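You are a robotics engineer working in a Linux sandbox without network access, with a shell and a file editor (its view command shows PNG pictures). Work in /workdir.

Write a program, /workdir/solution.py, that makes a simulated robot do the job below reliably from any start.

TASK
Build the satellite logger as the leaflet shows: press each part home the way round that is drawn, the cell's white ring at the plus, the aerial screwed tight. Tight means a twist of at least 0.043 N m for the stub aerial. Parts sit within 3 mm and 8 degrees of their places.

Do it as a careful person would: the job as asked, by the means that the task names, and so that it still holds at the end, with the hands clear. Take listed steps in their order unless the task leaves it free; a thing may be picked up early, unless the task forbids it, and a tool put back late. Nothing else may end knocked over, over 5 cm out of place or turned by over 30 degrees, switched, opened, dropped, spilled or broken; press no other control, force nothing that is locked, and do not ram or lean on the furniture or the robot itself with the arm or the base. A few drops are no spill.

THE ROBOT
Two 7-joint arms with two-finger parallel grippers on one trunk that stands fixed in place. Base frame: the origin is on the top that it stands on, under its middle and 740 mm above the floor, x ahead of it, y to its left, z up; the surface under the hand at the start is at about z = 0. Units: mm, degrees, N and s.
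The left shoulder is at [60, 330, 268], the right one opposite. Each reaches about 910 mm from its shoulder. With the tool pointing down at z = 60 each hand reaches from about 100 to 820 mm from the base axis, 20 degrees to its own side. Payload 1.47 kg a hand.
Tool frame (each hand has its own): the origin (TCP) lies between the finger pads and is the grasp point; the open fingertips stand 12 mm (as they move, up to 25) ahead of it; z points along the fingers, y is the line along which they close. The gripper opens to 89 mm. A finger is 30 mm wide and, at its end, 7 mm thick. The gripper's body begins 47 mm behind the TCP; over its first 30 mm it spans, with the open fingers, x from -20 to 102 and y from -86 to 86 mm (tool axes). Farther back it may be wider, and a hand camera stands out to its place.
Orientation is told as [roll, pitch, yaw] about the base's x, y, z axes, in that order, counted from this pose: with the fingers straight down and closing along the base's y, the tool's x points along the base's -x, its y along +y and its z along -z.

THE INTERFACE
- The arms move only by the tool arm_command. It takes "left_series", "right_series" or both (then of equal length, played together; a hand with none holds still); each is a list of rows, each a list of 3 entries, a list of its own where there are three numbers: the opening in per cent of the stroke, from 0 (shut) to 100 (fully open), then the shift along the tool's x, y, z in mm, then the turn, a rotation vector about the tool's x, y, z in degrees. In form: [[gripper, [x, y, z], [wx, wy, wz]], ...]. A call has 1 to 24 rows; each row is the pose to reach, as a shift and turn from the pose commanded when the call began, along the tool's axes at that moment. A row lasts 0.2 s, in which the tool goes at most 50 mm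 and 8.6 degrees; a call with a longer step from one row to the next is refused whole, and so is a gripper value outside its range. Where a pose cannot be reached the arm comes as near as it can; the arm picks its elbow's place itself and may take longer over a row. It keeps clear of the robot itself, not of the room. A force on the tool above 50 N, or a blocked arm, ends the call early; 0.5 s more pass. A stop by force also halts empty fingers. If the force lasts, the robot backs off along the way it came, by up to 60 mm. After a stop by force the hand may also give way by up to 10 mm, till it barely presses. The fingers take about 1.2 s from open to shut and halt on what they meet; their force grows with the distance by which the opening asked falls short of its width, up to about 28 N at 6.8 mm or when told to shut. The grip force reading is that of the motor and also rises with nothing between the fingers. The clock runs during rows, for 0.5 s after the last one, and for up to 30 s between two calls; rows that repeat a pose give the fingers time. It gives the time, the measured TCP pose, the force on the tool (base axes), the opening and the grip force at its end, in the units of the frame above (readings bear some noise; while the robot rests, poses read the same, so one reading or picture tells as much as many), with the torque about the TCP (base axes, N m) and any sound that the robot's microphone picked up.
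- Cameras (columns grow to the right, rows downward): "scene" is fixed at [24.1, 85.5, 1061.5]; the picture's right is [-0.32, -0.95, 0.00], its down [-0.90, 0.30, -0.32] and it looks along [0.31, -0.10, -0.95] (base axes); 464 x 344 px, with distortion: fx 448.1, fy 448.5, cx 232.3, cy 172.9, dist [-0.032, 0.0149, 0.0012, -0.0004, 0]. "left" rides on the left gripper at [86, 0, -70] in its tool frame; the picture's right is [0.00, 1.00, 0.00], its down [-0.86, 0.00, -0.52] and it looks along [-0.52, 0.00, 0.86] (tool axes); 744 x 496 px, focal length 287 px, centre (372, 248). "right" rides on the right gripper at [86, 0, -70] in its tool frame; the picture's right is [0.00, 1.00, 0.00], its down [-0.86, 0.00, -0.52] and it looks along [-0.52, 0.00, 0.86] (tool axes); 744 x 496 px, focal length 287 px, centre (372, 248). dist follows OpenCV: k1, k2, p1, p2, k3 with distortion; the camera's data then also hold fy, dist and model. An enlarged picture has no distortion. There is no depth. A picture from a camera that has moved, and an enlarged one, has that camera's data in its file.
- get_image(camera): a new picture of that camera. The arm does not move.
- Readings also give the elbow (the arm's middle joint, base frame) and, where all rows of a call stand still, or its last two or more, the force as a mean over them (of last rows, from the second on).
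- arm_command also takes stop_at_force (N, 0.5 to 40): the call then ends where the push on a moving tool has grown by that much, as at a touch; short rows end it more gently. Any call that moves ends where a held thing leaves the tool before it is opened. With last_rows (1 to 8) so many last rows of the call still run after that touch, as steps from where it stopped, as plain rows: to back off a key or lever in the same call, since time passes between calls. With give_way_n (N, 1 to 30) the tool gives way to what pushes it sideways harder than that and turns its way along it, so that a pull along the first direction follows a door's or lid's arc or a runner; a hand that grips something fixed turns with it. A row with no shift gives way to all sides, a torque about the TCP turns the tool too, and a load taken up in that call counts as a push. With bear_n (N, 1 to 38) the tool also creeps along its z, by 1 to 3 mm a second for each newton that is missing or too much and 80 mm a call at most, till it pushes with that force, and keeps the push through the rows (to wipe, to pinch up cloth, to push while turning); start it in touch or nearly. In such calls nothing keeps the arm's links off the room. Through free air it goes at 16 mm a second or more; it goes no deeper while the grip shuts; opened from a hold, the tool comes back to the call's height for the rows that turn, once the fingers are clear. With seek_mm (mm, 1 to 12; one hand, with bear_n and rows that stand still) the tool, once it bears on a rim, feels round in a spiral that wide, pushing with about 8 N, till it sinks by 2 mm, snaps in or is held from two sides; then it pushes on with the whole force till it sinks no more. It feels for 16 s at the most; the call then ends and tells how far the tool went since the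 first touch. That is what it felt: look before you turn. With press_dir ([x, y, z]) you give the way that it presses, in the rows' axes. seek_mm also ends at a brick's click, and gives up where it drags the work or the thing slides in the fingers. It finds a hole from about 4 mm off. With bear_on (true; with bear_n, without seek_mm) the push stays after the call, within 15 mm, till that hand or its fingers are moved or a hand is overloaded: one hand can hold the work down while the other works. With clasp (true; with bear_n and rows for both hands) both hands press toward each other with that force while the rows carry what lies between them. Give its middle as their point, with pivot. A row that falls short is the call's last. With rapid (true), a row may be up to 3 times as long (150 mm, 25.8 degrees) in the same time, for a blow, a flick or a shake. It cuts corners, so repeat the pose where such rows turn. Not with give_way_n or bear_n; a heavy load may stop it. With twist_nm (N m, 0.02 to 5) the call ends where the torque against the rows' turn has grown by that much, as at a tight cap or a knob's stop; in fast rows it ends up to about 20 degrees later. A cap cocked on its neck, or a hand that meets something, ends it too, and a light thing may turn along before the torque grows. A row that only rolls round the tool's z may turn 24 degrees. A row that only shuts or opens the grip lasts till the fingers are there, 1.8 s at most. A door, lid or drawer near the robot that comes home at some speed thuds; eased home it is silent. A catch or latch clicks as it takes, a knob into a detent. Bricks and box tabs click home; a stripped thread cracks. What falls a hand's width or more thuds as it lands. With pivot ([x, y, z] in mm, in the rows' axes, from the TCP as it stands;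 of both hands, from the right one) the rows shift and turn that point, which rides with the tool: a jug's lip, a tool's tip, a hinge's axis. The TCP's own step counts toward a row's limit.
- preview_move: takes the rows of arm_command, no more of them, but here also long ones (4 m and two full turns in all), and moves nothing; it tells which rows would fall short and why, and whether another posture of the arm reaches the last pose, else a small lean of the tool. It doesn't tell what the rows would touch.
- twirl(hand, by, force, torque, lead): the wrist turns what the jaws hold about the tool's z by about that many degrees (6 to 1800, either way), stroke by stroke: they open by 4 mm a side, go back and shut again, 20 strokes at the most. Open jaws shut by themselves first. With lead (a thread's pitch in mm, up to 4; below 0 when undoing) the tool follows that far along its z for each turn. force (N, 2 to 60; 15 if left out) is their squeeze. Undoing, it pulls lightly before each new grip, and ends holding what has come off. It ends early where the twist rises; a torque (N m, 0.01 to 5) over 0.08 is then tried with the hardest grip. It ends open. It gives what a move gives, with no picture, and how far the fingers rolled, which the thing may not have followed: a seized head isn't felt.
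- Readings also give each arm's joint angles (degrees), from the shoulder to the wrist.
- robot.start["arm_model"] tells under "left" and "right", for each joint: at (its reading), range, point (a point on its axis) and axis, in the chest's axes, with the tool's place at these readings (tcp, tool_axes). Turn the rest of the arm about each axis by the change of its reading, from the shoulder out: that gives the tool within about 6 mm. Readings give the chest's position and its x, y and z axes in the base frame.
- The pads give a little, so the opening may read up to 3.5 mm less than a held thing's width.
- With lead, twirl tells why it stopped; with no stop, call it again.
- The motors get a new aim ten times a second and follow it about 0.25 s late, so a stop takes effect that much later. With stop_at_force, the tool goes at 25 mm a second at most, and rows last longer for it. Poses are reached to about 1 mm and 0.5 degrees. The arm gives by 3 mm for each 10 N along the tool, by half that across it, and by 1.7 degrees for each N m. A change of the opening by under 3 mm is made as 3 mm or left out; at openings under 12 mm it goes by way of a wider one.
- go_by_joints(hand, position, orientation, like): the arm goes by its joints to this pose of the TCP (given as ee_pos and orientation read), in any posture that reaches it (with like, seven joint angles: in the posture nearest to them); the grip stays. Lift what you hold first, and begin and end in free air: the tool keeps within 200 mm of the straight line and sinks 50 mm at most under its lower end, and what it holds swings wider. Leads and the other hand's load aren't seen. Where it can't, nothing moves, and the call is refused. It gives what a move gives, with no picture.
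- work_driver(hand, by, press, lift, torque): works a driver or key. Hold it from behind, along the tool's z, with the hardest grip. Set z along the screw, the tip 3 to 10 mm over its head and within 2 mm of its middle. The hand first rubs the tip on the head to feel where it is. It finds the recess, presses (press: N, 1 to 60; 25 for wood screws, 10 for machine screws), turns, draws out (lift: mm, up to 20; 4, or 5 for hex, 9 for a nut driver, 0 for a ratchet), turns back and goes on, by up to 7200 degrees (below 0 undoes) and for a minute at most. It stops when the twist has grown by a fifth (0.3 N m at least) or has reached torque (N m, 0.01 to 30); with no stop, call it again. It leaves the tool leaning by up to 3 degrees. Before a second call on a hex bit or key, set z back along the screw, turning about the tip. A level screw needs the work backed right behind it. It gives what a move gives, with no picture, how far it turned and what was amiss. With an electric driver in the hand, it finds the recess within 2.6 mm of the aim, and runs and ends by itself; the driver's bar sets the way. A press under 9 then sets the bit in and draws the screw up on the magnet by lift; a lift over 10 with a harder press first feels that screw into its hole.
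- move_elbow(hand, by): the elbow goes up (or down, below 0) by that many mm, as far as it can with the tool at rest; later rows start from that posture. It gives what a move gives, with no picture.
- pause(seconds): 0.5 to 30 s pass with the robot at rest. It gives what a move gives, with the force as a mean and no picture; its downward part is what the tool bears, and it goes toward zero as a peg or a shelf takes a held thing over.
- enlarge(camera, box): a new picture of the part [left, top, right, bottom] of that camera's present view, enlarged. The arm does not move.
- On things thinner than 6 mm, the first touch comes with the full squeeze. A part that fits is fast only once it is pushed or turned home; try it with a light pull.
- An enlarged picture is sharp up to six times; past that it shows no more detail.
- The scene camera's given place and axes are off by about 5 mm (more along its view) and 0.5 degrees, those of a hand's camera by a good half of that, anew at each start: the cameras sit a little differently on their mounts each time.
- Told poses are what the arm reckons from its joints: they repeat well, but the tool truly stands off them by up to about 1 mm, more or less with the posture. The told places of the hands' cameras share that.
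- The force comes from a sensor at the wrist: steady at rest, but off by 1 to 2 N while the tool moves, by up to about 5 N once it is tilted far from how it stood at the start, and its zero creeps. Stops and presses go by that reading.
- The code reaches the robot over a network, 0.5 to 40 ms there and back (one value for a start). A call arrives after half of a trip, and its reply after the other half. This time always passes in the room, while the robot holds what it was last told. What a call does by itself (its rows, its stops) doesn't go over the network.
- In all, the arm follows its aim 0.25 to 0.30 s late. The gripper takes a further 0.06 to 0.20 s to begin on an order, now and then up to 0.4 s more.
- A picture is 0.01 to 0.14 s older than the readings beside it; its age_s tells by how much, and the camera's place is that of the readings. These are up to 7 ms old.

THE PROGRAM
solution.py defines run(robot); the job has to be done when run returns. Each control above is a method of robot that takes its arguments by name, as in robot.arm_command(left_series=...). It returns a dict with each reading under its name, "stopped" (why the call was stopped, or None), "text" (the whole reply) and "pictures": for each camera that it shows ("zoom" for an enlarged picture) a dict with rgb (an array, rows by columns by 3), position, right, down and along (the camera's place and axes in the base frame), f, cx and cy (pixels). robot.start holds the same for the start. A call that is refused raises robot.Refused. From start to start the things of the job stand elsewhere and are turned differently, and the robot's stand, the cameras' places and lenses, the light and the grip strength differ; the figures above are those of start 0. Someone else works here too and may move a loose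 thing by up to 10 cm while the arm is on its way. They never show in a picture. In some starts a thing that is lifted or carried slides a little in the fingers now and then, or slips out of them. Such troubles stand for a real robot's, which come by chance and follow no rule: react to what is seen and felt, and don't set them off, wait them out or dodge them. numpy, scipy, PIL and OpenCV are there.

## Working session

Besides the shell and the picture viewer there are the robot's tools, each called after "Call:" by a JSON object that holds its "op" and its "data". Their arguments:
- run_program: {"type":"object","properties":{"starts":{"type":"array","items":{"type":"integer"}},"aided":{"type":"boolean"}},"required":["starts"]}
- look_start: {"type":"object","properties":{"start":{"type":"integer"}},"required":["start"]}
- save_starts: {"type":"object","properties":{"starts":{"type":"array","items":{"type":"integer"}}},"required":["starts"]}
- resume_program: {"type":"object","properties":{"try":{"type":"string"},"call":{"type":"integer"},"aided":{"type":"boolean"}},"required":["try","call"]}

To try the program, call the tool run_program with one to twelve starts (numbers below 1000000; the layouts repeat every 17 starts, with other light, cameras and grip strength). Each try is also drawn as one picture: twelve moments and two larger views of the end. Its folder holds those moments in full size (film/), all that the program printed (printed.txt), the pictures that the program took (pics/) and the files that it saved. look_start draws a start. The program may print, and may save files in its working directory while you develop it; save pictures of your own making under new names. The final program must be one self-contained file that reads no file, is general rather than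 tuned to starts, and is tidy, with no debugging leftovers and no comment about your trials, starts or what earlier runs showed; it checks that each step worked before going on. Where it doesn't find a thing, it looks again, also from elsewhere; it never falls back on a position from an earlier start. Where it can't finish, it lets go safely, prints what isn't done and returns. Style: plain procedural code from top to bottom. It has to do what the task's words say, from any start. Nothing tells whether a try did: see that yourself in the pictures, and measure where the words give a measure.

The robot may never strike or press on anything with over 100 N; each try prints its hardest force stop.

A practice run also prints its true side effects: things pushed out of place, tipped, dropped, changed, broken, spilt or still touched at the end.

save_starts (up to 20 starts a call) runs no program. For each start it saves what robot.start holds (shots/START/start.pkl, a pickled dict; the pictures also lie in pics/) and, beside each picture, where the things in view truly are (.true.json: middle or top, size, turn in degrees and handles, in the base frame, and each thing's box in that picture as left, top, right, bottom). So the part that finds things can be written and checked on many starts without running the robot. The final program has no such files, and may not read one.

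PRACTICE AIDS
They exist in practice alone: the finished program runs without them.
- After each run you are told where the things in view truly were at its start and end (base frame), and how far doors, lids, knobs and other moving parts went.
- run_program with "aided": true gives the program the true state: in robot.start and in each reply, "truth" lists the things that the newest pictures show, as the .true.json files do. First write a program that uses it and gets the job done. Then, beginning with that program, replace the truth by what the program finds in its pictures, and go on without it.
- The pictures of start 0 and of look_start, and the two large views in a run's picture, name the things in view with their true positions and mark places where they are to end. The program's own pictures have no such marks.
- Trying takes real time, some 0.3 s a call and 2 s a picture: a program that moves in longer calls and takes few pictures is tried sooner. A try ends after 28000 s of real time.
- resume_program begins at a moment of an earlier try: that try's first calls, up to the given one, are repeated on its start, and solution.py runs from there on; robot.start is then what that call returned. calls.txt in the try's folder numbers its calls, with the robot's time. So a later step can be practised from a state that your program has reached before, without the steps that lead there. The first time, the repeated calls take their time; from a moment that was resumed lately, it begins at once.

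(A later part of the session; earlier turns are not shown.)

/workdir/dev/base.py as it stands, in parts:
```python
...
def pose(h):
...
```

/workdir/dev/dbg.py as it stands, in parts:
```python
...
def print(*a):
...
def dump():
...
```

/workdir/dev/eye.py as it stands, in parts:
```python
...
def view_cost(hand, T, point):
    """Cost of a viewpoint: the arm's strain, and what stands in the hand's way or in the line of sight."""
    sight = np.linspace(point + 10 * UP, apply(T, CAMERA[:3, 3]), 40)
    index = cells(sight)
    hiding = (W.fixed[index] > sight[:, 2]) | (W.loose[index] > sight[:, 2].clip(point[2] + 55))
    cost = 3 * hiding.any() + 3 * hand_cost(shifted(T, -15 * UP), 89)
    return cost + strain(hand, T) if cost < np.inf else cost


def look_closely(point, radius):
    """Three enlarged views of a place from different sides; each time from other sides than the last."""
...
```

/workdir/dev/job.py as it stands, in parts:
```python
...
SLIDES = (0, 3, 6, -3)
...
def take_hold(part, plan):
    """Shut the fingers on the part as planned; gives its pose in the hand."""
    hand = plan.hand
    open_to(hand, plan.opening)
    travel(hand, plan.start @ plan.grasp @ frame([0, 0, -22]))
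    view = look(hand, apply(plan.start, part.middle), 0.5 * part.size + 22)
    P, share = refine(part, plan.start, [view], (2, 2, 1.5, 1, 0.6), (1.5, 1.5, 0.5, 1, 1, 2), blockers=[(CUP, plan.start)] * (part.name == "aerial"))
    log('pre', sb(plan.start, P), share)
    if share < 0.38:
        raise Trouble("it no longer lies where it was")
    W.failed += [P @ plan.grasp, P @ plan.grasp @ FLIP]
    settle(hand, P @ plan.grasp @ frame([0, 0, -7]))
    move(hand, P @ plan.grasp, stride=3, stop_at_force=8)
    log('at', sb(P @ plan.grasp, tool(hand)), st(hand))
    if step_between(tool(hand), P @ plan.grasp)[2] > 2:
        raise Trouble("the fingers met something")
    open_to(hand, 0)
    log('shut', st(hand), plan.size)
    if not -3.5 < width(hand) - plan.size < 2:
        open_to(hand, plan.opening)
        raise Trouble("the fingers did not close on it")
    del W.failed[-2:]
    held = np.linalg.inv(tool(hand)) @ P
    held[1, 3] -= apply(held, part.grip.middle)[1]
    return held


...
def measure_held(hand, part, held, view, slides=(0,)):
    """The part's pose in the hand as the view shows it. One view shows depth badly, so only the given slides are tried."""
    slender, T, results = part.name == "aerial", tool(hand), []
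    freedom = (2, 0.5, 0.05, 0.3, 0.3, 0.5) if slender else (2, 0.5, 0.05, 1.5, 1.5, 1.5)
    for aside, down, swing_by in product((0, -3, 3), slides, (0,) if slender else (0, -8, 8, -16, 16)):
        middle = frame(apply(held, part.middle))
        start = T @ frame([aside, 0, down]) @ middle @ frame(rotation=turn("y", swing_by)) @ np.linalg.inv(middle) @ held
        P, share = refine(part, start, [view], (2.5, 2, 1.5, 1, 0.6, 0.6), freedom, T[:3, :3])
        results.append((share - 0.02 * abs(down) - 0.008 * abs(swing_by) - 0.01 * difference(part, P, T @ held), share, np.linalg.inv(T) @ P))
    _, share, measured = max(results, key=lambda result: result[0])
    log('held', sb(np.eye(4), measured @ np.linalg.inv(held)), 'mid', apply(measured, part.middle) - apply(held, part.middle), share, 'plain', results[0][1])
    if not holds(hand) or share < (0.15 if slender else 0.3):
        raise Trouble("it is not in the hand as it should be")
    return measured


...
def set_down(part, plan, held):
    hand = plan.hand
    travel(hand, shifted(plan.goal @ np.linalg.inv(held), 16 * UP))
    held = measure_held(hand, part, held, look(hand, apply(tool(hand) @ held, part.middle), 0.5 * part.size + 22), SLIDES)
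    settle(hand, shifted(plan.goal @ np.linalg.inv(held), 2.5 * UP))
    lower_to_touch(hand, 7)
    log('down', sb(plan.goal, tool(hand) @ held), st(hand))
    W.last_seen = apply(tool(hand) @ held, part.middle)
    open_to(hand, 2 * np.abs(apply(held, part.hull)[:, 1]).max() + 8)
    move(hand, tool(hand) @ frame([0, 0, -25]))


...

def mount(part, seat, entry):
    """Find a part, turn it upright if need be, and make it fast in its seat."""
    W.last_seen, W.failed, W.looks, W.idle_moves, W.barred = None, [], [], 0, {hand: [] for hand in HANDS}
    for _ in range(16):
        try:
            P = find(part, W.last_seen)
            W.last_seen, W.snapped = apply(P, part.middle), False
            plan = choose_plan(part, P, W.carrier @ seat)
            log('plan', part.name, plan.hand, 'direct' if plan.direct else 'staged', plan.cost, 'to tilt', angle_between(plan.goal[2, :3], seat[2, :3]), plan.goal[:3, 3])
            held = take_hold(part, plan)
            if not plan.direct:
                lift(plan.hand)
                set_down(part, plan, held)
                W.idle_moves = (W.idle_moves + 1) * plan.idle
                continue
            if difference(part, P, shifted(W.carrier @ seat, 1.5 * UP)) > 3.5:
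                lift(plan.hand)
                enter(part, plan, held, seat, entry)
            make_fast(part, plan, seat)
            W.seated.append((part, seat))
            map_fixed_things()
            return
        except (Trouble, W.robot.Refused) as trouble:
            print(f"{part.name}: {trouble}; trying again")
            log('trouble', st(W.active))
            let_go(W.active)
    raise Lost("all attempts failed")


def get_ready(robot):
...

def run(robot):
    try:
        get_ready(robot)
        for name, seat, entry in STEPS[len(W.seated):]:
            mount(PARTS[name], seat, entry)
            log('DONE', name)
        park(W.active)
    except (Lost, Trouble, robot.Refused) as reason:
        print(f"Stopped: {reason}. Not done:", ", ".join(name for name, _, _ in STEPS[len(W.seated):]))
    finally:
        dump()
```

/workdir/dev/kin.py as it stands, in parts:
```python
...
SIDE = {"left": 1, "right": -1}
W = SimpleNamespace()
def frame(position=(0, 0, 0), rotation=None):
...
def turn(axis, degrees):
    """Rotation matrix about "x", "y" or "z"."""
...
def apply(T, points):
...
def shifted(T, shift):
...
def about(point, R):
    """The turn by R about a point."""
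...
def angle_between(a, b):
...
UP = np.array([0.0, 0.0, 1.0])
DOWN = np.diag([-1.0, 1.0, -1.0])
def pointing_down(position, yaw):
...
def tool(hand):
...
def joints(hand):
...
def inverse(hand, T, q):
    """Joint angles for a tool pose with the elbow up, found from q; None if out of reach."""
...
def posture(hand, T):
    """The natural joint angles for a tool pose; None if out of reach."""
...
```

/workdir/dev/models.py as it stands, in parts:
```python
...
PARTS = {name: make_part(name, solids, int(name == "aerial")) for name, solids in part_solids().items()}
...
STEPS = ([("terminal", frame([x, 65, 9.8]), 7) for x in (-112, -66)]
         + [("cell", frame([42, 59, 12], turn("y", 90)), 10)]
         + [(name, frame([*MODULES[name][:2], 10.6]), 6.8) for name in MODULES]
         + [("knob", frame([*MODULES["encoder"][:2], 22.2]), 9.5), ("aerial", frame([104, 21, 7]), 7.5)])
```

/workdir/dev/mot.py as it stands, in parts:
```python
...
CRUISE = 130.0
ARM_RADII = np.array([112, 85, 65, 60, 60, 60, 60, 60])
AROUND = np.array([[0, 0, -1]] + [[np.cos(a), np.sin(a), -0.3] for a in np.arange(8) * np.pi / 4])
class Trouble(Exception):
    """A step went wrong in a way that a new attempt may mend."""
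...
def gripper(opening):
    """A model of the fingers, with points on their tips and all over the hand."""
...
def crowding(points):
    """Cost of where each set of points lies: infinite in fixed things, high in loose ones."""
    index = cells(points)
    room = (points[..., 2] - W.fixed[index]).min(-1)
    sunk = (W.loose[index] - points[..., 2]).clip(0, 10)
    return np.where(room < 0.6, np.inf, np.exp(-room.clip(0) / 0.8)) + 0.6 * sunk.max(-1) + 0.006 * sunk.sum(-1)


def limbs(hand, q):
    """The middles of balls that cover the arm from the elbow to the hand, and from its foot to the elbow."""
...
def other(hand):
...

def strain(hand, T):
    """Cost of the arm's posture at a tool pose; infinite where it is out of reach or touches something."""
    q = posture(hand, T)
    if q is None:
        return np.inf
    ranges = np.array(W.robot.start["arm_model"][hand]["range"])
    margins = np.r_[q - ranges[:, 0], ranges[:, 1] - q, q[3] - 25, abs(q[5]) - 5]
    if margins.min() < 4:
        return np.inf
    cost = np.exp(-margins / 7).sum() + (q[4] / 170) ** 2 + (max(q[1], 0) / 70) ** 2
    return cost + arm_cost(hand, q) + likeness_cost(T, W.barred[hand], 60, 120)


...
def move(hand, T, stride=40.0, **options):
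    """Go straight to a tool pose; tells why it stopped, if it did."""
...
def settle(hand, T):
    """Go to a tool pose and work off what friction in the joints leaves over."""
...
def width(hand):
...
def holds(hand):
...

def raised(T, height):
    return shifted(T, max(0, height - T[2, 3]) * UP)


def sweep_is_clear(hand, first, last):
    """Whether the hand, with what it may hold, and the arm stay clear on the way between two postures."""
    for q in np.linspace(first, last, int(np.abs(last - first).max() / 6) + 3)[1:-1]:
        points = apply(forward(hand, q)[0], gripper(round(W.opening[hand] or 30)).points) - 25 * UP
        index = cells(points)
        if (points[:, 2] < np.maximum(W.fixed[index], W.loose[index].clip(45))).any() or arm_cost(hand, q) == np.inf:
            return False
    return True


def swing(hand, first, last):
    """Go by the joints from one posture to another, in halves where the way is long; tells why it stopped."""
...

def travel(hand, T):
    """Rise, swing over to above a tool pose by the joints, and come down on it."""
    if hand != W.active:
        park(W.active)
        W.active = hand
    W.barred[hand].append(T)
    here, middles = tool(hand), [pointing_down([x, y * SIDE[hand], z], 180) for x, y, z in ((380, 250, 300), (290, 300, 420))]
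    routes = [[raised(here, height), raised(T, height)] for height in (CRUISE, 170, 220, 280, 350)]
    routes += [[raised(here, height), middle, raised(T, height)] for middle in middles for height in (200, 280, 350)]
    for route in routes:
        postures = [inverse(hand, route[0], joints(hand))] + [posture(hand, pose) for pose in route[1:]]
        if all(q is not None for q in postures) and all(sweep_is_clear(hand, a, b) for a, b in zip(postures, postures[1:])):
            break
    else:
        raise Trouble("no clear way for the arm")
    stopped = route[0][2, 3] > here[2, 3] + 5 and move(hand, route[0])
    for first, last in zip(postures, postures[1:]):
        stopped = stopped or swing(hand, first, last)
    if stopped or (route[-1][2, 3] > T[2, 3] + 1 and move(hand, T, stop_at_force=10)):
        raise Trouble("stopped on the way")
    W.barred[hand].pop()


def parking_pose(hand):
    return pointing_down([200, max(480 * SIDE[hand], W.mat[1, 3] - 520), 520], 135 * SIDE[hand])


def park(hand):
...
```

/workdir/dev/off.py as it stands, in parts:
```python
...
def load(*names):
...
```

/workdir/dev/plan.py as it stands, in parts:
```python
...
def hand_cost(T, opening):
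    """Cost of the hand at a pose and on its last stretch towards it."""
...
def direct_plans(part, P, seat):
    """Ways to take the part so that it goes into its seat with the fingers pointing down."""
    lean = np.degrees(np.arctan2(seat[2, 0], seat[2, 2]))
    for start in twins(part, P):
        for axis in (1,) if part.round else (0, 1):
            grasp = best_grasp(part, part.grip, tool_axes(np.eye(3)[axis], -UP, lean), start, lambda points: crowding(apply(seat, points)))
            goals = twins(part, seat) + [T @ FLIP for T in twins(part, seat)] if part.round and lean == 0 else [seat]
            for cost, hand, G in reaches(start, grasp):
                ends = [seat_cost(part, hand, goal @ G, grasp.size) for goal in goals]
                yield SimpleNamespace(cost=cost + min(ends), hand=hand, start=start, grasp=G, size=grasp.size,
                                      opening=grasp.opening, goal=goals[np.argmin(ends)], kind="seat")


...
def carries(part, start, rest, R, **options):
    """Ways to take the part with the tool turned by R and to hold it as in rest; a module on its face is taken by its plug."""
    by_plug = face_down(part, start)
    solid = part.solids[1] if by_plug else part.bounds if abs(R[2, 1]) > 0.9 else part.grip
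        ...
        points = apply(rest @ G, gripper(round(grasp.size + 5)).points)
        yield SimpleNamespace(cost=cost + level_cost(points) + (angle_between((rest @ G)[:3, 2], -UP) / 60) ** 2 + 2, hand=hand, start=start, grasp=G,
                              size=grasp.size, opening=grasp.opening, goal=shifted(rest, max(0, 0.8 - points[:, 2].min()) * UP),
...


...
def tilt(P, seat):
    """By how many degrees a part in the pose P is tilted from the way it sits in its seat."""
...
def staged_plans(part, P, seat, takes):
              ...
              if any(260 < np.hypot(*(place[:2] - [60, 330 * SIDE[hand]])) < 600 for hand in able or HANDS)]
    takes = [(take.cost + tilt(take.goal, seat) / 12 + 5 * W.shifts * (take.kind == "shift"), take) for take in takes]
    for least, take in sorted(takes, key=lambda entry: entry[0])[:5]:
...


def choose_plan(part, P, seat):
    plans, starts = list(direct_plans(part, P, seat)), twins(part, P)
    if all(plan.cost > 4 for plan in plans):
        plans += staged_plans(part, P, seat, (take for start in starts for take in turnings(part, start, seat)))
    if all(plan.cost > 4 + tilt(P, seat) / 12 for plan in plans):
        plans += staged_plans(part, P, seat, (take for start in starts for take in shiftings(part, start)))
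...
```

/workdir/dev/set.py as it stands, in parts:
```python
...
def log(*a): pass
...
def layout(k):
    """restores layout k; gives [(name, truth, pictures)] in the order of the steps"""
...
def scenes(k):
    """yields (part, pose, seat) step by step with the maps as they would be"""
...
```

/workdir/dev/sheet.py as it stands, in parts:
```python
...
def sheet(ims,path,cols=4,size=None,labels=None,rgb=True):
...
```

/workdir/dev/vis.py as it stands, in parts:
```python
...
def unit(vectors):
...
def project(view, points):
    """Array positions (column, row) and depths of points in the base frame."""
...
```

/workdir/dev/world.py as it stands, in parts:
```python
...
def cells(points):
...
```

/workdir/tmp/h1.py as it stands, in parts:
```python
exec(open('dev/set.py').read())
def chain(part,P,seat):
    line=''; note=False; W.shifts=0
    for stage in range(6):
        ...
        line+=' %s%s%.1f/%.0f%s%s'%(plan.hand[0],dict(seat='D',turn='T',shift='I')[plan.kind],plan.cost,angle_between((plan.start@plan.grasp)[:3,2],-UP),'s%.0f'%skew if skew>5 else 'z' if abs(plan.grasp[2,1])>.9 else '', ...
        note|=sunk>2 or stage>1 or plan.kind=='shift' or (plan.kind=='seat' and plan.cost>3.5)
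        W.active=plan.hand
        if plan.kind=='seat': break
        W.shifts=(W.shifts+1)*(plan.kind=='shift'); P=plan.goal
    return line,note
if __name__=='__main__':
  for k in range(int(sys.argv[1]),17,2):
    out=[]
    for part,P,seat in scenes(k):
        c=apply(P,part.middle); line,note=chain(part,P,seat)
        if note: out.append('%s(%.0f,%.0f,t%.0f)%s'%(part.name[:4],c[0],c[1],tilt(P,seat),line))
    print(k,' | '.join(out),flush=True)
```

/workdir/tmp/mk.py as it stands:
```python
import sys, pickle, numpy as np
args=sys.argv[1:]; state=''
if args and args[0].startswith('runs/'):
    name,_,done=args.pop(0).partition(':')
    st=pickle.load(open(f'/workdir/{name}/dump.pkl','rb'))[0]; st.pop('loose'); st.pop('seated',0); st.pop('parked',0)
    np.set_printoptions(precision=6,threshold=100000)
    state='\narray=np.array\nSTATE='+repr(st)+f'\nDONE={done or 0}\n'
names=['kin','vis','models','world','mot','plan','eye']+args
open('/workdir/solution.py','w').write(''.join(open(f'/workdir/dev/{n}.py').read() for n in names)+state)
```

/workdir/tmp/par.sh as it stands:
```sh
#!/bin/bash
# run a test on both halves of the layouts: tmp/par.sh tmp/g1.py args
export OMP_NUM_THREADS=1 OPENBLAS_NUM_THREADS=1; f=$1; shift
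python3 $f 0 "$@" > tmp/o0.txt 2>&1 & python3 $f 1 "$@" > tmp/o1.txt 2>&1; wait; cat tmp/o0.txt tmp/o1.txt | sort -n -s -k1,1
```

```bash
cd /workdir && python3 - <<'E'
s=open('dev/plan.py').read()
s=s.replace("lean = np.degrees(np.arctan2(seat[2, 0], seat[2, 2]))","lean = 90 * round(seat[2, 0])")
s=s.replace("/ 60) ** 2 + 2, hand=hand","/ 60) ** 2 + 3.5, hand=hand").replace("tilt(take.goal, seat) / 12","tilt(take.goal, seat) / 10")
s=s.replace("plan.cost > 4 for","plan.cost > 4.5 for").replace("plan.cost > 4 + tilt(P, seat) / 12","plan.cost > 4.5 + tilt(P, seat) / 10")
open('dev/plan.py','w').write(s)
s=open('dev/mot.py').read()
a=s.index('def raised'); b=s.index('def sweep_is_clear')
s=s[:a]+'''def hover(hand, T, height):
    """The pose at a height from which the hand gets to T most freely: straight down, along its fingers or towards its arm's foot."""
    back, outward = -T[:3, 2] * [1, 1, 0], unit((T[:3, 3] - [60, 330 * SIDE[hand], 0]) * [1, 1, 0])
    points = apply(T, gripper(round(W.opening[hand] or 30)).points)
    ways = [aside + max(0, height - T[2, 3]) * UP for aside in (0 * UP, 80 * back, 160 * back, 50 * outward, 100 * outward)]
    return shifted(T, min(ways, key=lambda way: strain(hand, shifted(T, way)) + np.hypot(*way[:2]) / 60
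                          + crowding(points + np.outer((0.2, 0.4, 0.7, 1), way)[:, None]).mean()))


'''+s[b:]
a=s.index('def travel'); b=s.index('def parking_pose')
s=s[:a]+'''def routes(hand, T):
    """Lists of poses from over the hand to over T: straight across at rising heights, then by way of open places."""
    ends = []
    for height in (CRUISE, 170, 220, 280, 350):
        ends.append([hover(hand, tool(hand), height), hover(hand, T, height)])
        yield ends[-1]
    for (x, y, z), yaw, (first, _), (_, last) in product(((380, 250, 300), (320, 330, 420), (400, 60, 350)), (180, 90, 270), ends[::2], ends[::2]):
        yield [first, pointing_down([x, y * SIDE[hand], z], yaw), last]


def travel(hand, T):
    """Rise, swing over to above a tool pose by the joints, and come down on it."""
    if hand != W.active:
        park(W.active)
        W.active = hand
    for route in routes(hand, T):
        postures = [inverse(hand, route[0], joints(hand))] + [posture(hand, pose) for pose in route[1:]]
        if all(q is not None for q in postures) and all(sweep_is_clear(hand, a, b) for a, b in zip(postures, postures[1:])):
            break
    else:
        route, postures = route[:1], []
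    W.barred[hand].append(T)
    stopped = np.linalg.norm((route[0] - tool(hand))[:3, 3]) > 5 and move(hand, route[0])
    for first, last in zip(postures, postures[1:]):
        stopped = stopped or swing(hand, first, last)
    if stopped or not postures or (np.linalg.norm((route[-1] - T)[:3, 3]) > 1 and move(hand, T, stop_at_force=10)):
        raise Trouble("the arm found no clear way")
    W.barred[hand].pop()


'''+s[b:]
s=s.replace('''    for q in np.linspace(first, last, int(np.abs(last - first).max() / 6) + 3)[1:-1]:
''','''    if joint_margins(hand, last).min() < 0:
        return False
    for q in np.linspace(first, last, int(np.abs(last - first).max() / 6) + 3)[1:-1]:
''')
s=s.replace('''    ranges = np.array(W.robot.start["arm_model"][hand]["range"])
    margins = np.r_[q - ranges[:, 0], ranges[:, 1] - q, q[3] - 25, abs(q[5]) - 5]
''','''    margins = np.r_[joint_margins(hand, q), q[3] - 25, abs(q[5]) - 5]
''').replace('''def strain(''','''def joint_margins(hand, q):
    low, high = np.transpose(W.robot.start["arm_model"][hand]["range"])
    return np.r_[q - low, high - q]


def strain(''')
open('dev/mot.py','w').write(s)
s=open('dev/eye.py').read()
s=s.replace("cost = 3 * hiding.any() + 3 * hand_cost(shifted(T, -15 * UP), 89)","cost = 2 * hiding.any() + 15 * hiding.mean() + 3 * hand_cost(shifted(T, -15 * UP), 89)")
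open('dev/eye.py','w').write(s)
E
grep -n "raised" dev/{mot,eye,find,job,plan}.py; python3 - <<'E'
import pickle
for k in (0,5):
    s=pickle.load(open(f'/workdir/shots/{k}/start.pkl','rb'))
    print(s['arm_model']['left']['range'],s['arm_model']['right']['range'])
E
```

```text
[[-175.0, 175.0], [-116.0, 118.0], [-175.0, 175.0], [-3.0, 181.0], [-175.0, 175.0], [-95.0, 178.0], [-175.0, 175.0]] [[-175.0, 175.0], [-116.0, 118.0], [-175.0, 175.0], [-3.0, 181.0], [-175.0, 175.0], [-95.0, 178.0], [-175.0, 175.0]]
[[-175.0, 175.0], [-116.0, 118.0], [-175.0, 175.0], [-3.0, 181.0], [-175.0, 175.0], [-95.0, 178.0], [-175.0, 175.0]] [[-175.0, 175.0], [-116.0, 118.0], [-175.0, 175.0], [-3.0, 181.0], [-175.0, 175.0], [-95.0, 178.0], [-175.0, 175.0]]
```

```bash
cd /workdir && python3 - <<'E'
s=open('dev/job.py').read()
s=s.replace('''    if not -3.5 < width(hand) - plan.size < 2:
''','''    if not (holds(hand) if plan.kind == "shift" else -3.5 < width(hand) - plan.size < 2):
''')
s=s.replace('''    held = measure_held(hand, part, held, look(hand, apply(tool(hand) @ held, part.middle), 0.5 * part.size + 22), SLIDES)
    settle(''','''    if plan.kind == "turn":
        held = measure_held(hand, part, held, look(hand, apply(tool(hand) @ held, part.middle), 0.5 * part.size + 22), SLIDES)
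    settle(''')
s=s.replace('''        middle = frame(apply(held, part.middle))
        start = T @ frame([aside, 0, down]) @ middle @ frame(rotation=turn("y", swing_by)) @ np.linalg.inv(middle) @ held
''','''        start = T @ frame([aside, 0, down]) @ about(apply(held, part.middle), turn("y", swing_by)) @ held
''')
s=s.replace("W.idle_moves, W.barred = None","W.shifts, W.barred = None")
s=s.replace("'direct' if plan.direct else 'staged', plan.cost, 'to tilt', angle_between(plan.goal[2, :3], seat[2, :3]), plan.goal[:3, 3])","plan.kind, plan.cost, 'lean', angle_between((plan.start @ plan.grasp)[:3, 2], -UP), 'to tilt', tilt(plan.goal, seat), plan.goal[:3, 3])")
s=s.replace("            if not plan.direct:\n",'            if plan.kind != "seat":\n').replace("W.idle_moves = (W.idle_moves + 1) * plan.idle",'W.shifts = W.shifts + 1 if plan.kind == "shift" else 0')
a=s.index('def run(robot)')
s=s[:a]+'''def run(robot):
    try:
        get_ready(robot)
        for name, seat, entry in STEPS[len(W.seated):]:
            mount(PARTS[name], seat, entry)
            log('DONE', name)
    except (Lost, Trouble, robot.Refused) as reason:
        print(f"Stopped: {reason}. Not done:", ", ".join(name for name, _, _ in STEPS[len(W.seated):]))
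    finally:
        dump()
    withdraw(W.active)
'''
s=s.replace('''def mount(''','''def withdraw(hand):
    """Take the hand well clear of the work."""
    open_to(hand, max(W.opening[hand], width(hand) + 8))
    move(hand, hover(hand, tool(hand), 280))


def mount(''')
open('dev/job.py','w').write(s)
s=open('tmp/h1.py').read()
s=s.replace("        W.active=plan.hand\n","""        W.active=plan.hand
        seq=[looks(part,P),plan.start@plan.grasp@frame([0,0,-22]),shifted(plan.goal@plan.grasp,16*UP)]
        if seq[0] is None: line+=' NOLOOK'; note=True
        else:
            h,ps=seq[0]; seq[0]=ps[-1] if h==plan.hand else parking_pose(plan.hand)
            for hand,A,B,n in [(h,parking_pose(h),ps[0],'a'),(h,ps[0],ps[1],'b'),(h,ps[1],ps[2],'c'),(plan.hand,seq[0],seq[1],'d'),(plan.hand,shifted(plan.start@plan.grasp,25*UP),seq[2],'e')]:
                W.opening[hand]=89 if n<'d' else plan.opening if n=='d' else 0
                r=route(hand,A,B)
                if r>4: line+=' [%s%s]'%(n,r); note=True
""").replace("def chain(","""def put(hand,T):
    q=posture(hand,T); W.readings[hand+'_ee_pos']=T[:3,3]; W.readings[hand+'_orientation']=Rotation.from_matrix(T[:3,:3]@DOWN).as_euler('xyz',degrees=True); W.readings[hand+'_joint angles']=q
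def route(hand,A,T):
    put(hand,A)
    for i,r in enumerate(routes(hand,T)):
        ps=[inverse(hand,r[0],joints(hand))]+[posture(hand,p) for p in r[1:]]
        if all(q is not None for q in ps) and all(sweep_is_clear(hand,a,b) for a,b in zip(ps,ps[1:])): return i
    return 999
GO=[]
def travel(hand,T): GO.append((hand,T))
def open_to(*a): pass
def look(*a): pass
def looks(part,P):
    GO.clear(); c=apply(P,part.middle); W.looks=[]
    try: look_closely(np.r_[c[:2],W.floor[cells(c)]+10],50)
    except Trouble: return None
    return GO[0][0],[g[1] for g in GO]
def chain(""").replace("note|=sunk>2 or stage>1 or plan.kind=='shift' or (plan.kind=='seat' and plan.cost>3.5)","note|=sunk>2 or stage>1 or (plan.kind=='shift' and plan.cost-tilt(P,seat)/10>7) or (plan.kind=='seat' and plan.cost>3.5); NS[0]+=plan.kind=='shift'").replace("GO=[]","GO=[]; NS=[0]").replace("print(k,' | '","print(k,'shifts',NS.pop(),NS.append(0) or '',' | '")
open('tmp/h1.py','w').write(s)
E
time tmp/par.sh tmp/h1.py
```

```text
0 shifts 4  term(233,-258,t90) rT11.2/50!3 rD0.7/0 | radi(273,291,t0) rD1.5/0 [a14] | char(363,-449,t1) rI7.3/30 rD0.5/1 | enco(208,-357,t112) rI17.5/30 rT10.9/22 rD2.0/45 | knob(278,-327,t1) lD2.4/0 [d5]
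1 shifts 1  
2 shifts 6  term(377,-265,t90) rI14.2/0z rT7.6/60 rD0.7/0
3 shifts 3  term(429,-244,t90) rT8.6/25 rI4.1/15 rD0.9/0 | term(218,-445,t89) rT13.9/24!32 rD0.8/0 | rece(333,303,t0) lD0.8/0 [a14] | sens(332,108,t0) lD0.3/1 [a14]
4 shifts 5  term(455,-234,t90) rI14.3/1 rT7.9/55 rD0.7/0 | term(261,-376,t90) rI14.6/15 rT7.5/60 rD0.7/0 | cont(60,194,t0) lI7.4/45 [d999] [e999] lD1.1/0 | radi(278,300,t0) rD1.5/0 [a14] | memo(385,264,t0) lD0.5/0 [a14]
5 shifts 5  term(475,-92,t90) rI14.4/0z rT8.5/25 lD0.8/0 | term(246,-330,t89) rI16.4/30z rT8.3/50 rD0.7/0 | rece(227,299,t2) lI5.9/15 lD0.4/2 [a14] | enco(221,-270,t112) rI16.7/30 rT10.9/27 rT5.4/40 rD0.4/0
6 shifts 7  term(449,54,t89) lI14.1/1z lT7.3/64 lD0.7/0 | term(156,-220,t92) rI16.0/30 rT8.5/52 rD0.8/0 | rece(167,162,t0) rD3.7/0
7 shifts 5  term(148,-390,t89) rI16.1/30z rT7.5/59 rD0.7/0 | rece(228,172,t30) lT6.5/5 lD0.5/0 [a999] | cont(86,146,t1) lI6.3/15 [a999] lD1.1/1 [a999] | radi(352,200,t0) lD0.7/0 [a999] | sens(333,7,t0) lD0.5/1 [a999] | disp(252,77,t0) lD0.8/0 [a999] | memo(379,89,t1) lD0.3/0 [a999] | char(287,-546,t0) rI6.7/15s20 lD1.6/0 [a999] | enco(333,-517,t112) rI19.3/15s40 rT10.8/22 rD2.2/45
8 shifts 6  term(400,119,t90) lI14.1/1z lT7.8/56 lD0.8/0 | term(261,-267,t89) lT15.9/65!95 lD0.8/0 | memo(95,439,t0) lI6.0/30 [c61] lD0.8/0 | char(141,-257,t1) lI10.3/45s20 lD0.4/1 | enco(252,-151,t112) lT14.5/52!3 lD2.0/45
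9 shifts 6  term(472,-80,t90) lI14.4/0z [a14] lT8.9/30 [a14] lD0.7/0 [a14] | term(246,-440,t90) rI15.8/30z rT7.9/25 rD0.7/0 | char(132,-155,t1) rI5.0/15 [b23] rD0.5/1
10 shifts 5  term(379,-301,t90) rI14.3/0z rT8.4/50 rD0.8/0 | enco(267,-436,t0) rI20.2/15!94 rD0.3/0
11 shifts 3  term(366,-473,t91) rI42.9/1z!146 rT7.3/31 rD0.7/0 | enco(240,-269,t112) rI17.5/21z rT10.8/26 rD1.9/45 | knob(284,-302,t1) lD2.0/1 [d5]
12 shifts 7  term(412,-114,t90) lI14.3/0z lT10.4/45 lD0.7/0 | term(321,-299,t90) lT15.8/65!66 lD0.8/0 | cont(49,150,t0) lI7.7/15 lD1.1/0 | radi(114,106,t0) lD1.3/0 [c5]
13 shifts 4  char(248,-371,t1) lI9.2/15s40 rD0.7/1 | enco(298,-369,t111) lT15.5/11 [d5] [e5] lD2.2/45
14 shifts 6  term(506,-216,t90) rI14.8/0z rT7.3/30 rD0.7/0 | term(369,-526,t90) rI14.7/15z rT7.5/60 rD0.7/0 | char(216,-450,t1) rI4.8/15 lD1.6/0 [a999] | enco(207,-332,t122) rI18.0/30 rT11.0/32 rD2.3/45
15 shifts 3  term(398,-337,t91) lT15.2/61!105 lD0.9/0 | enco(439,-199,t112) rT11.4/7 rT5.4/40 rD0.3/0
16 shifts 6  
real	5m58.508s
user	9m59.803s
sys	0m20.339s
```

```bash
cd /workdir && sed -i 's/    sunk = (W.loose\[index\] - points\[..., 2\]).clip(0, 10)/    sunk = (W.loose[index] - points[..., 2]).clip(0)/; s/ + 0.6 \* sunk.max(-1) + 0.006 \* sunk.sum(-1)/ + np.interp(sunk.max(-1), (0, 10, 100), (0, 6, 16)) + 0.006 * sunk.clip(0, 10).sum(-1)/' dev/mot.py && cat > tmp/k4.py <<'E'
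__name__='x'; exec(open('tmp/h1.py').read())
def why(hand,q):
    outer, inner, T = limbs(hand, q); oo,oi,_=W.parked[other(hand)]; inner=np.vstack([inner,oi])
    points= outer[:, None] + ARM_RADII[:, None, None] * AROUND
    hp=apply(T, gripper(round(W.opening[hand] or 30)).points) - 25 * UP; ix=cells(hp)
    return '%s %s apart %.0f %.0f room %.0f trunk %.0f armfixed %s hand %.0f'%(T[:3,3].round(0),q.round(0),cdist(np.vstack([outer, T[:3, 3]]), oo).min() - 190, cdist(outer, oi).min() - 110,(cdist(apply(T, gripper(40).points[::5]), inner) - np.where(inner[:, 2] > 200, 95, 55)).min(),np.hypot(outer[:, 0], outer[:, 1]).min() - 128,(points[..., 2] < W.fixed[cells(points)]).any(),(hp[:,2]-np.maximum(W.fixed[ix],W.loose[ix].clip(45))).min())
def show(hand,A,T):
    put(hand,A); r=next(routes(hand,T)); ps=[inverse(hand,r[0],joints(hand)),posture(hand,r[1])]
    print('from',A[:3,3],'to',T[:3,3])
    for q in np.linspace(*ps,7): print('  ',why(hand,q))
for a in sys.argv[1:]:
    k,i,n=a.split(':')
    for j,(part,P,seat) in enumerate(scenes(int(k))):
        if j==int(i): break
    W.active='left'; W.shifts=0; plan=choose_plan(part,P,seat); h,ps=looks(part,P); W.opening[h]=89
    if n=='a': show(h,parking_pose(h),ps[0])
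    if n=='c': show(h,ps[1],ps[2])
    if n=='d': W.opening[plan.hand]=plan.opening; show(plan.hand,ps[-1] if h==plan.hand else parking_pose(plan.hand),plan.start@plan.grasp@frame([0,0,-22]))
E
python3 tmp/k4.py 7:7:a 0:5:a 4:4:d 8:8:c
```

```text
from [200. 480. 520.] to [320.18 156.88 148.  ]
   [200. 480. 520.] [-47. -37.   0.  98.  -0. 119. -92.] apart 274 325 room 184 trunk 106 armfixed False hand 437
   [273. 471. 467.] [ -34.  -35.    0.  108.   -0.  107. -101.] apart 303 354 room 189 trunk 137 armfixed False hand 385
   [336. 431. 407.] [ -20.  -33.    0.  117.   -0.   96. -110.] apart 333 384 room 184 trunk 166 armfixed True hand -330
   [377. 367. 343.] [  -7.  -31.    0.  127.   -0.   84. -119.] apart 360 411 room 172 trunk 193 armfixed True hand -302
   [388. 291. 276.] [   7.  -29.    0.  136.   -0.   73. -128.] apart 379 435 room 167 trunk 207 armfixed False hand 194
   [368. 217. 210.] [  20.  -27.    0.  145.   -0.   61. -137.] apart 370 430 room 142 trunk 204 armfixed False hand 128
   [320. 157. 148.] [  34.  -25.    0.  155.   -0.   50. -146.] apart 343 400 room 117 trunk 181 armfixed False hand 65
from [200. 480. 520.] to [375.99 271.8  148.  ]
   [200. 480. 520.] [-47. -37.   0.  98.  -0. 119. -92.] apart 274 325 room 184 trunk 106 armfixed False hand 437
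   [265. 486. 467.] [-37. -35.   0. 107.  -0. 107. -55.] apart 297 349 room 194 trunk 130 armfixed False hand 385
   [323. 469. 408.] [-28. -32.   0. 117.  -0.  96. -18.] apart 320 371 room 206 trunk 153 armfixed False hand -253
   [368. 432. 343.] [-18. -30.   0. 126.  -0.  84.  19.] apart 341 392 room 201 trunk 173 armfixed False hand -318
   [393. 381. 277.] [ -9. -28.   0. 135.   0.  73.  56.] apart 359 411 room 176 trunk 190 armfixed False hand 194
   [396. 325. 211.] [  1. -25.   0. 144.   0.  61.  93.] apart 374 427 room 168 trunk 204 armfixed False hand 128
   [376. 272. 148.] [ 10. -23.   0. 153.   0.  49. 130.] apart 379 435 room 143 trunk 208 armfixed False hand 65
from [125.93 137.75 270.  ] to [ 33.97 188.59  45.62]
   [126. 138. 270.] [ 71. -58.   0. 153.  -0.  85. 161.] apart 228 285 room 29 trunk 59 armfixed False hand 179
   [ 96. 131. 243.] [ 83. -51.  -0. 153.  -3.  85. 161.] apart 201 254 room 30 trunk 16 armfixed False hand 150
   [ 66. 131. 218.] [ 96. -44.  -0. 153.  -6.  84. 162.] apart 189 236 room 30 trunk -21 armfixed True hand -404
   [ 38. 137. 193.] [108. -37.  -0. 154.  -9.  84. 162.] apart 186 233 room 31 trunk -34 armfixed True hand -481
   [ 14. 148. 170.] [120. -30.  -0. 154. -12.  84. 162.] apart 194 235 room 33 trunk -13 armfixed False hand -517
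   [ -7. 163. 149.] [132. -23.  -0. 154. -15.  83. 163.] apart 225 262 room 36 trunk 26 armfixed False hand 52
   [-22. 180. 130.] [144. -16.  -0. 155. -18.  83. 163.] apart 275 309 room 39 trunk 66 armfixed False hand 34
from [170.74 570.39 270.  ] to [ -6.28 527.79 270.  ]
   [171. 570. 270.] [-65. -43.  -0. 146.  -0.  77.  -5.] apart 233 295 room 122 trunk 54 armfixed False hand 187
   [137. 573. 271.] [-73. -46.  -0. 147.  -0.  78. -13.] apart 219 283 room 109 trunk 38 armfixed True hand 188
   [104. 571. 271.] [-80. -48.  -0. 148.  -0.  80. -20.] apart 209 274 room 97 trunk 26 armfixed True hand 189
   [ 73. 566. 272.] [-87. -50.  -0. 149.  -0.  81. -27.] apart 204 271 room 87 trunk 20 armfixed True hand 189
   [ 44. 556. 271.] [-94. -52.  -0. 150.  -0.  82. -34.] apart 204 273 room 76 trunk 23 armfixed True hand 189
   [ 17. 543. 271.] [-101.  -54.   -0.  151.   -0.   83.  -41.] apart 210 281 room 65 trunk 34 armfixed True hand 188
   [ -6. 528. 270.] [-109.  -57.   -0.  152.   -0.   84.  -49.] apart 222 295 room 53 trunk 52 armfixed False hand 187
```

```bash
cd /workdir && ls runs/034_start21/film; cat > tmp/k5.py <<'E'
exec(open('dev/set.py').read())
import glob
items=layout(0); ims=[]
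for v in W.views[3:4]+W.views[7:8]:
    im=gam(v.rgb,0.6).copy()
    for z in range(0,500,50):
        a=np.linspace(0,6.3,40); px,d=project(v,np.c_[50*np.cos(a),50*np.sin(a),0*a+z])
        if d.min()>20: cv2.polylines(im,[px.astype(np.int32)],False,(255,0,0) if z%100==0 else (255,255,0))
    ims.append(im); print(v.pose[:3,3])
for f in sorted(glob.glob('runs/034_start21/film/*'))[-2:]: ims.append(cv2.resize(cv2.imread(f)[...,::-1],(744,496)))
sheet(ims,'tmp/o.png',2)
E
python3 tmp/k5.py
```

```text
00_0s.png
01_48s.png
02_90s.png
03_149s.png
04_209s.png
05_346s.png
06_481s.png
07_699s.png
08_821s.png
09_1012s.png
10_1184s.png
11_1465s.png
[ 338.08 -190.06  305.83]
[335.71  46.93 306.21]
```

View /workdir/tmp/o.png

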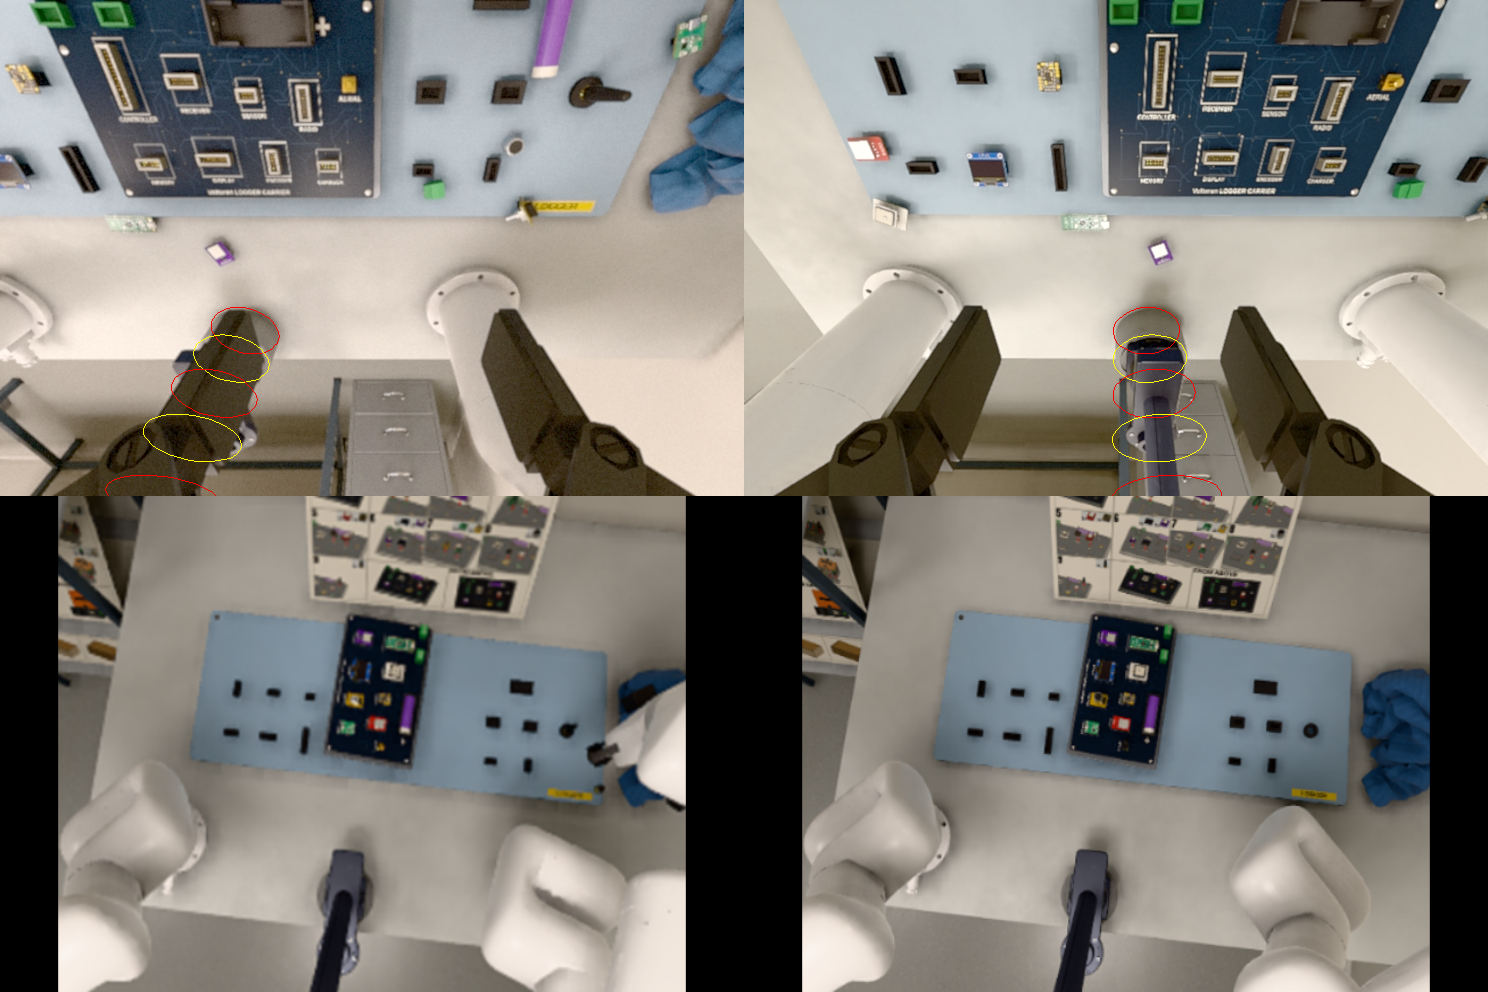

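```bash
cd /workdir && python3 - <<'E'
s=open('dev/mot.py').read()
s=s.replace("+ (max(q[1], 0) / 70) ** 2\n","+ (max(q[1], 0) / 70) ** 2 + (max(abs(q[0] - 10) - 70, 0) / 15) ** 2\n")
s=s.replace("[200, max(480 * SIDE[hand], W.mat[1, 3] - 520), 520]","[200, np.clip(480 * SIDE[hand], W.mat[1, 3] - 520, W.mat[1, 3] + 470), 520]")
open('dev/mot.py','w').write(s)
E
python3 tmp/mk.py find dbg job && python3 -c "import solution" && rm -f log.txt; time tmp/par.sh tmp/h1.py
```

```text
0 shifts 4  term(233,-258,t90) rT11.2/50!3 rD0.7/0 | char(363,-449,t1) rI7.3/30 rD0.5/1 | enco(208,-357,t112) rI17.5/30 rT10.9/22 rD2.0/45
1 shifts 1  
2 shifts 6  term(377,-265,t90) rI14.2/0z rT7.6/60 rD0.7/0
3 shifts 4  term(429,-244,t90) rT8.6/25 rI4.1/15 rD0.9/0 | term(218,-445,t89) rI14.7/15z rT7.4/59 rD0.8/0
4 shifts 5  term(455,-234,t90) rI14.3/1 rT7.9/55 rD0.7/0 | term(261,-376,t90) rI14.6/15 rT7.5/60 rD0.7/0 | cont(60,194,t0) lI8.0/45 lD1.1/0
5 shifts 5  term(475,-92,t90) rI14.4/0z rT8.5/25 lD0.8/0 | term(246,-330,t89) rI16.4/30z rT8.3/50 rD0.7/0 | enco(221,-270,t112) rI16.7/30 rT10.9/27 rT5.4/40 rD0.4/0
6 shifts 7  term(449,54,t89) lI14.1/1z lT7.3/64 lD0.7/0 | term(156,-220,t92) rI16.0/30 rT8.5/52 rD0.8/0 | rece(167,162,t0) rD3.7/0
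7 shifts 5  term(148,-390,t89) rI16.1/30z rT7.5/59 rD0.7/0 | enco(333,-517,t112) rI19.3/15s40 rT10.8/22 rD2.2/45
8 shifts 7  term(400,119,t90) lI14.1/1z lT7.8/56 lD0.8/0 | term(261,-267,t89) rI16.4/15s20 rT8.5/30 rD0.9/0 | char(141,-257,t1) lI10.3/45s20 lD0.4/1 | enco(252,-151,t112) lT14.5/52!3 lD2.0/45
9 shifts 6  term(472,-80,t90) lI14.4/0z lT8.9/30 lD0.7/0 | term(246,-440,t90) rI15.8/30z rT7.9/25 rD0.7/0 | char(132,-155,t1) rI5.0/15 [b23] rD0.5/1
10 shifts 5  term(379,-301,t90) rI14.3/0z rT8.4/50 rD0.8/0 | enco(267,-436,t0) rI29.0/15!94 rD0.3/0
11 shifts 3  term(366,-473,t91) rI62.9/1z!146 rT7.3/31 rD0.7/0 | enco(240,-269,t112) rI17.5/21z rT10.8/26 rD1.9/45
12 shifts 8  term(412,-114,t90) lI14.3/0z lT10.4/45 lD0.7/0 | term(321,-299,t90) rI17.1/30s20 rT8.2/55 lD0.9/0 | cont(49,150,t0) lI7.9/15 lD1.1/0 | radi(114,106,t0) lD1.3/0 [c5]
13 shifts 4  char(248,-371,t1) lI9.2/15s40 rD0.7/1 | enco(298,-369,t111) lT15.5/11 [e5] lD2.2/45
14 shifts 6  term(506,-216,t90) rI14.8/0z rT7.3/30 rD0.7/0 | term(369,-526,t90) rI14.7/15z rT7.5/60 rD0.7/0 | enco(207,-332,t122) rI18.0/30 rT11.0/32 rD2.3/45
15 shifts 4  term(398,-337,t91) rI15.8/30z rT8.3/56 rD0.8/0 | enco(439,-199,t112) rT11.4/7 rT5.4/40 rD0.3/0
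16 shifts 6  
real	5m54.882s
user	9m34.834s
sys	0m19.160s
```

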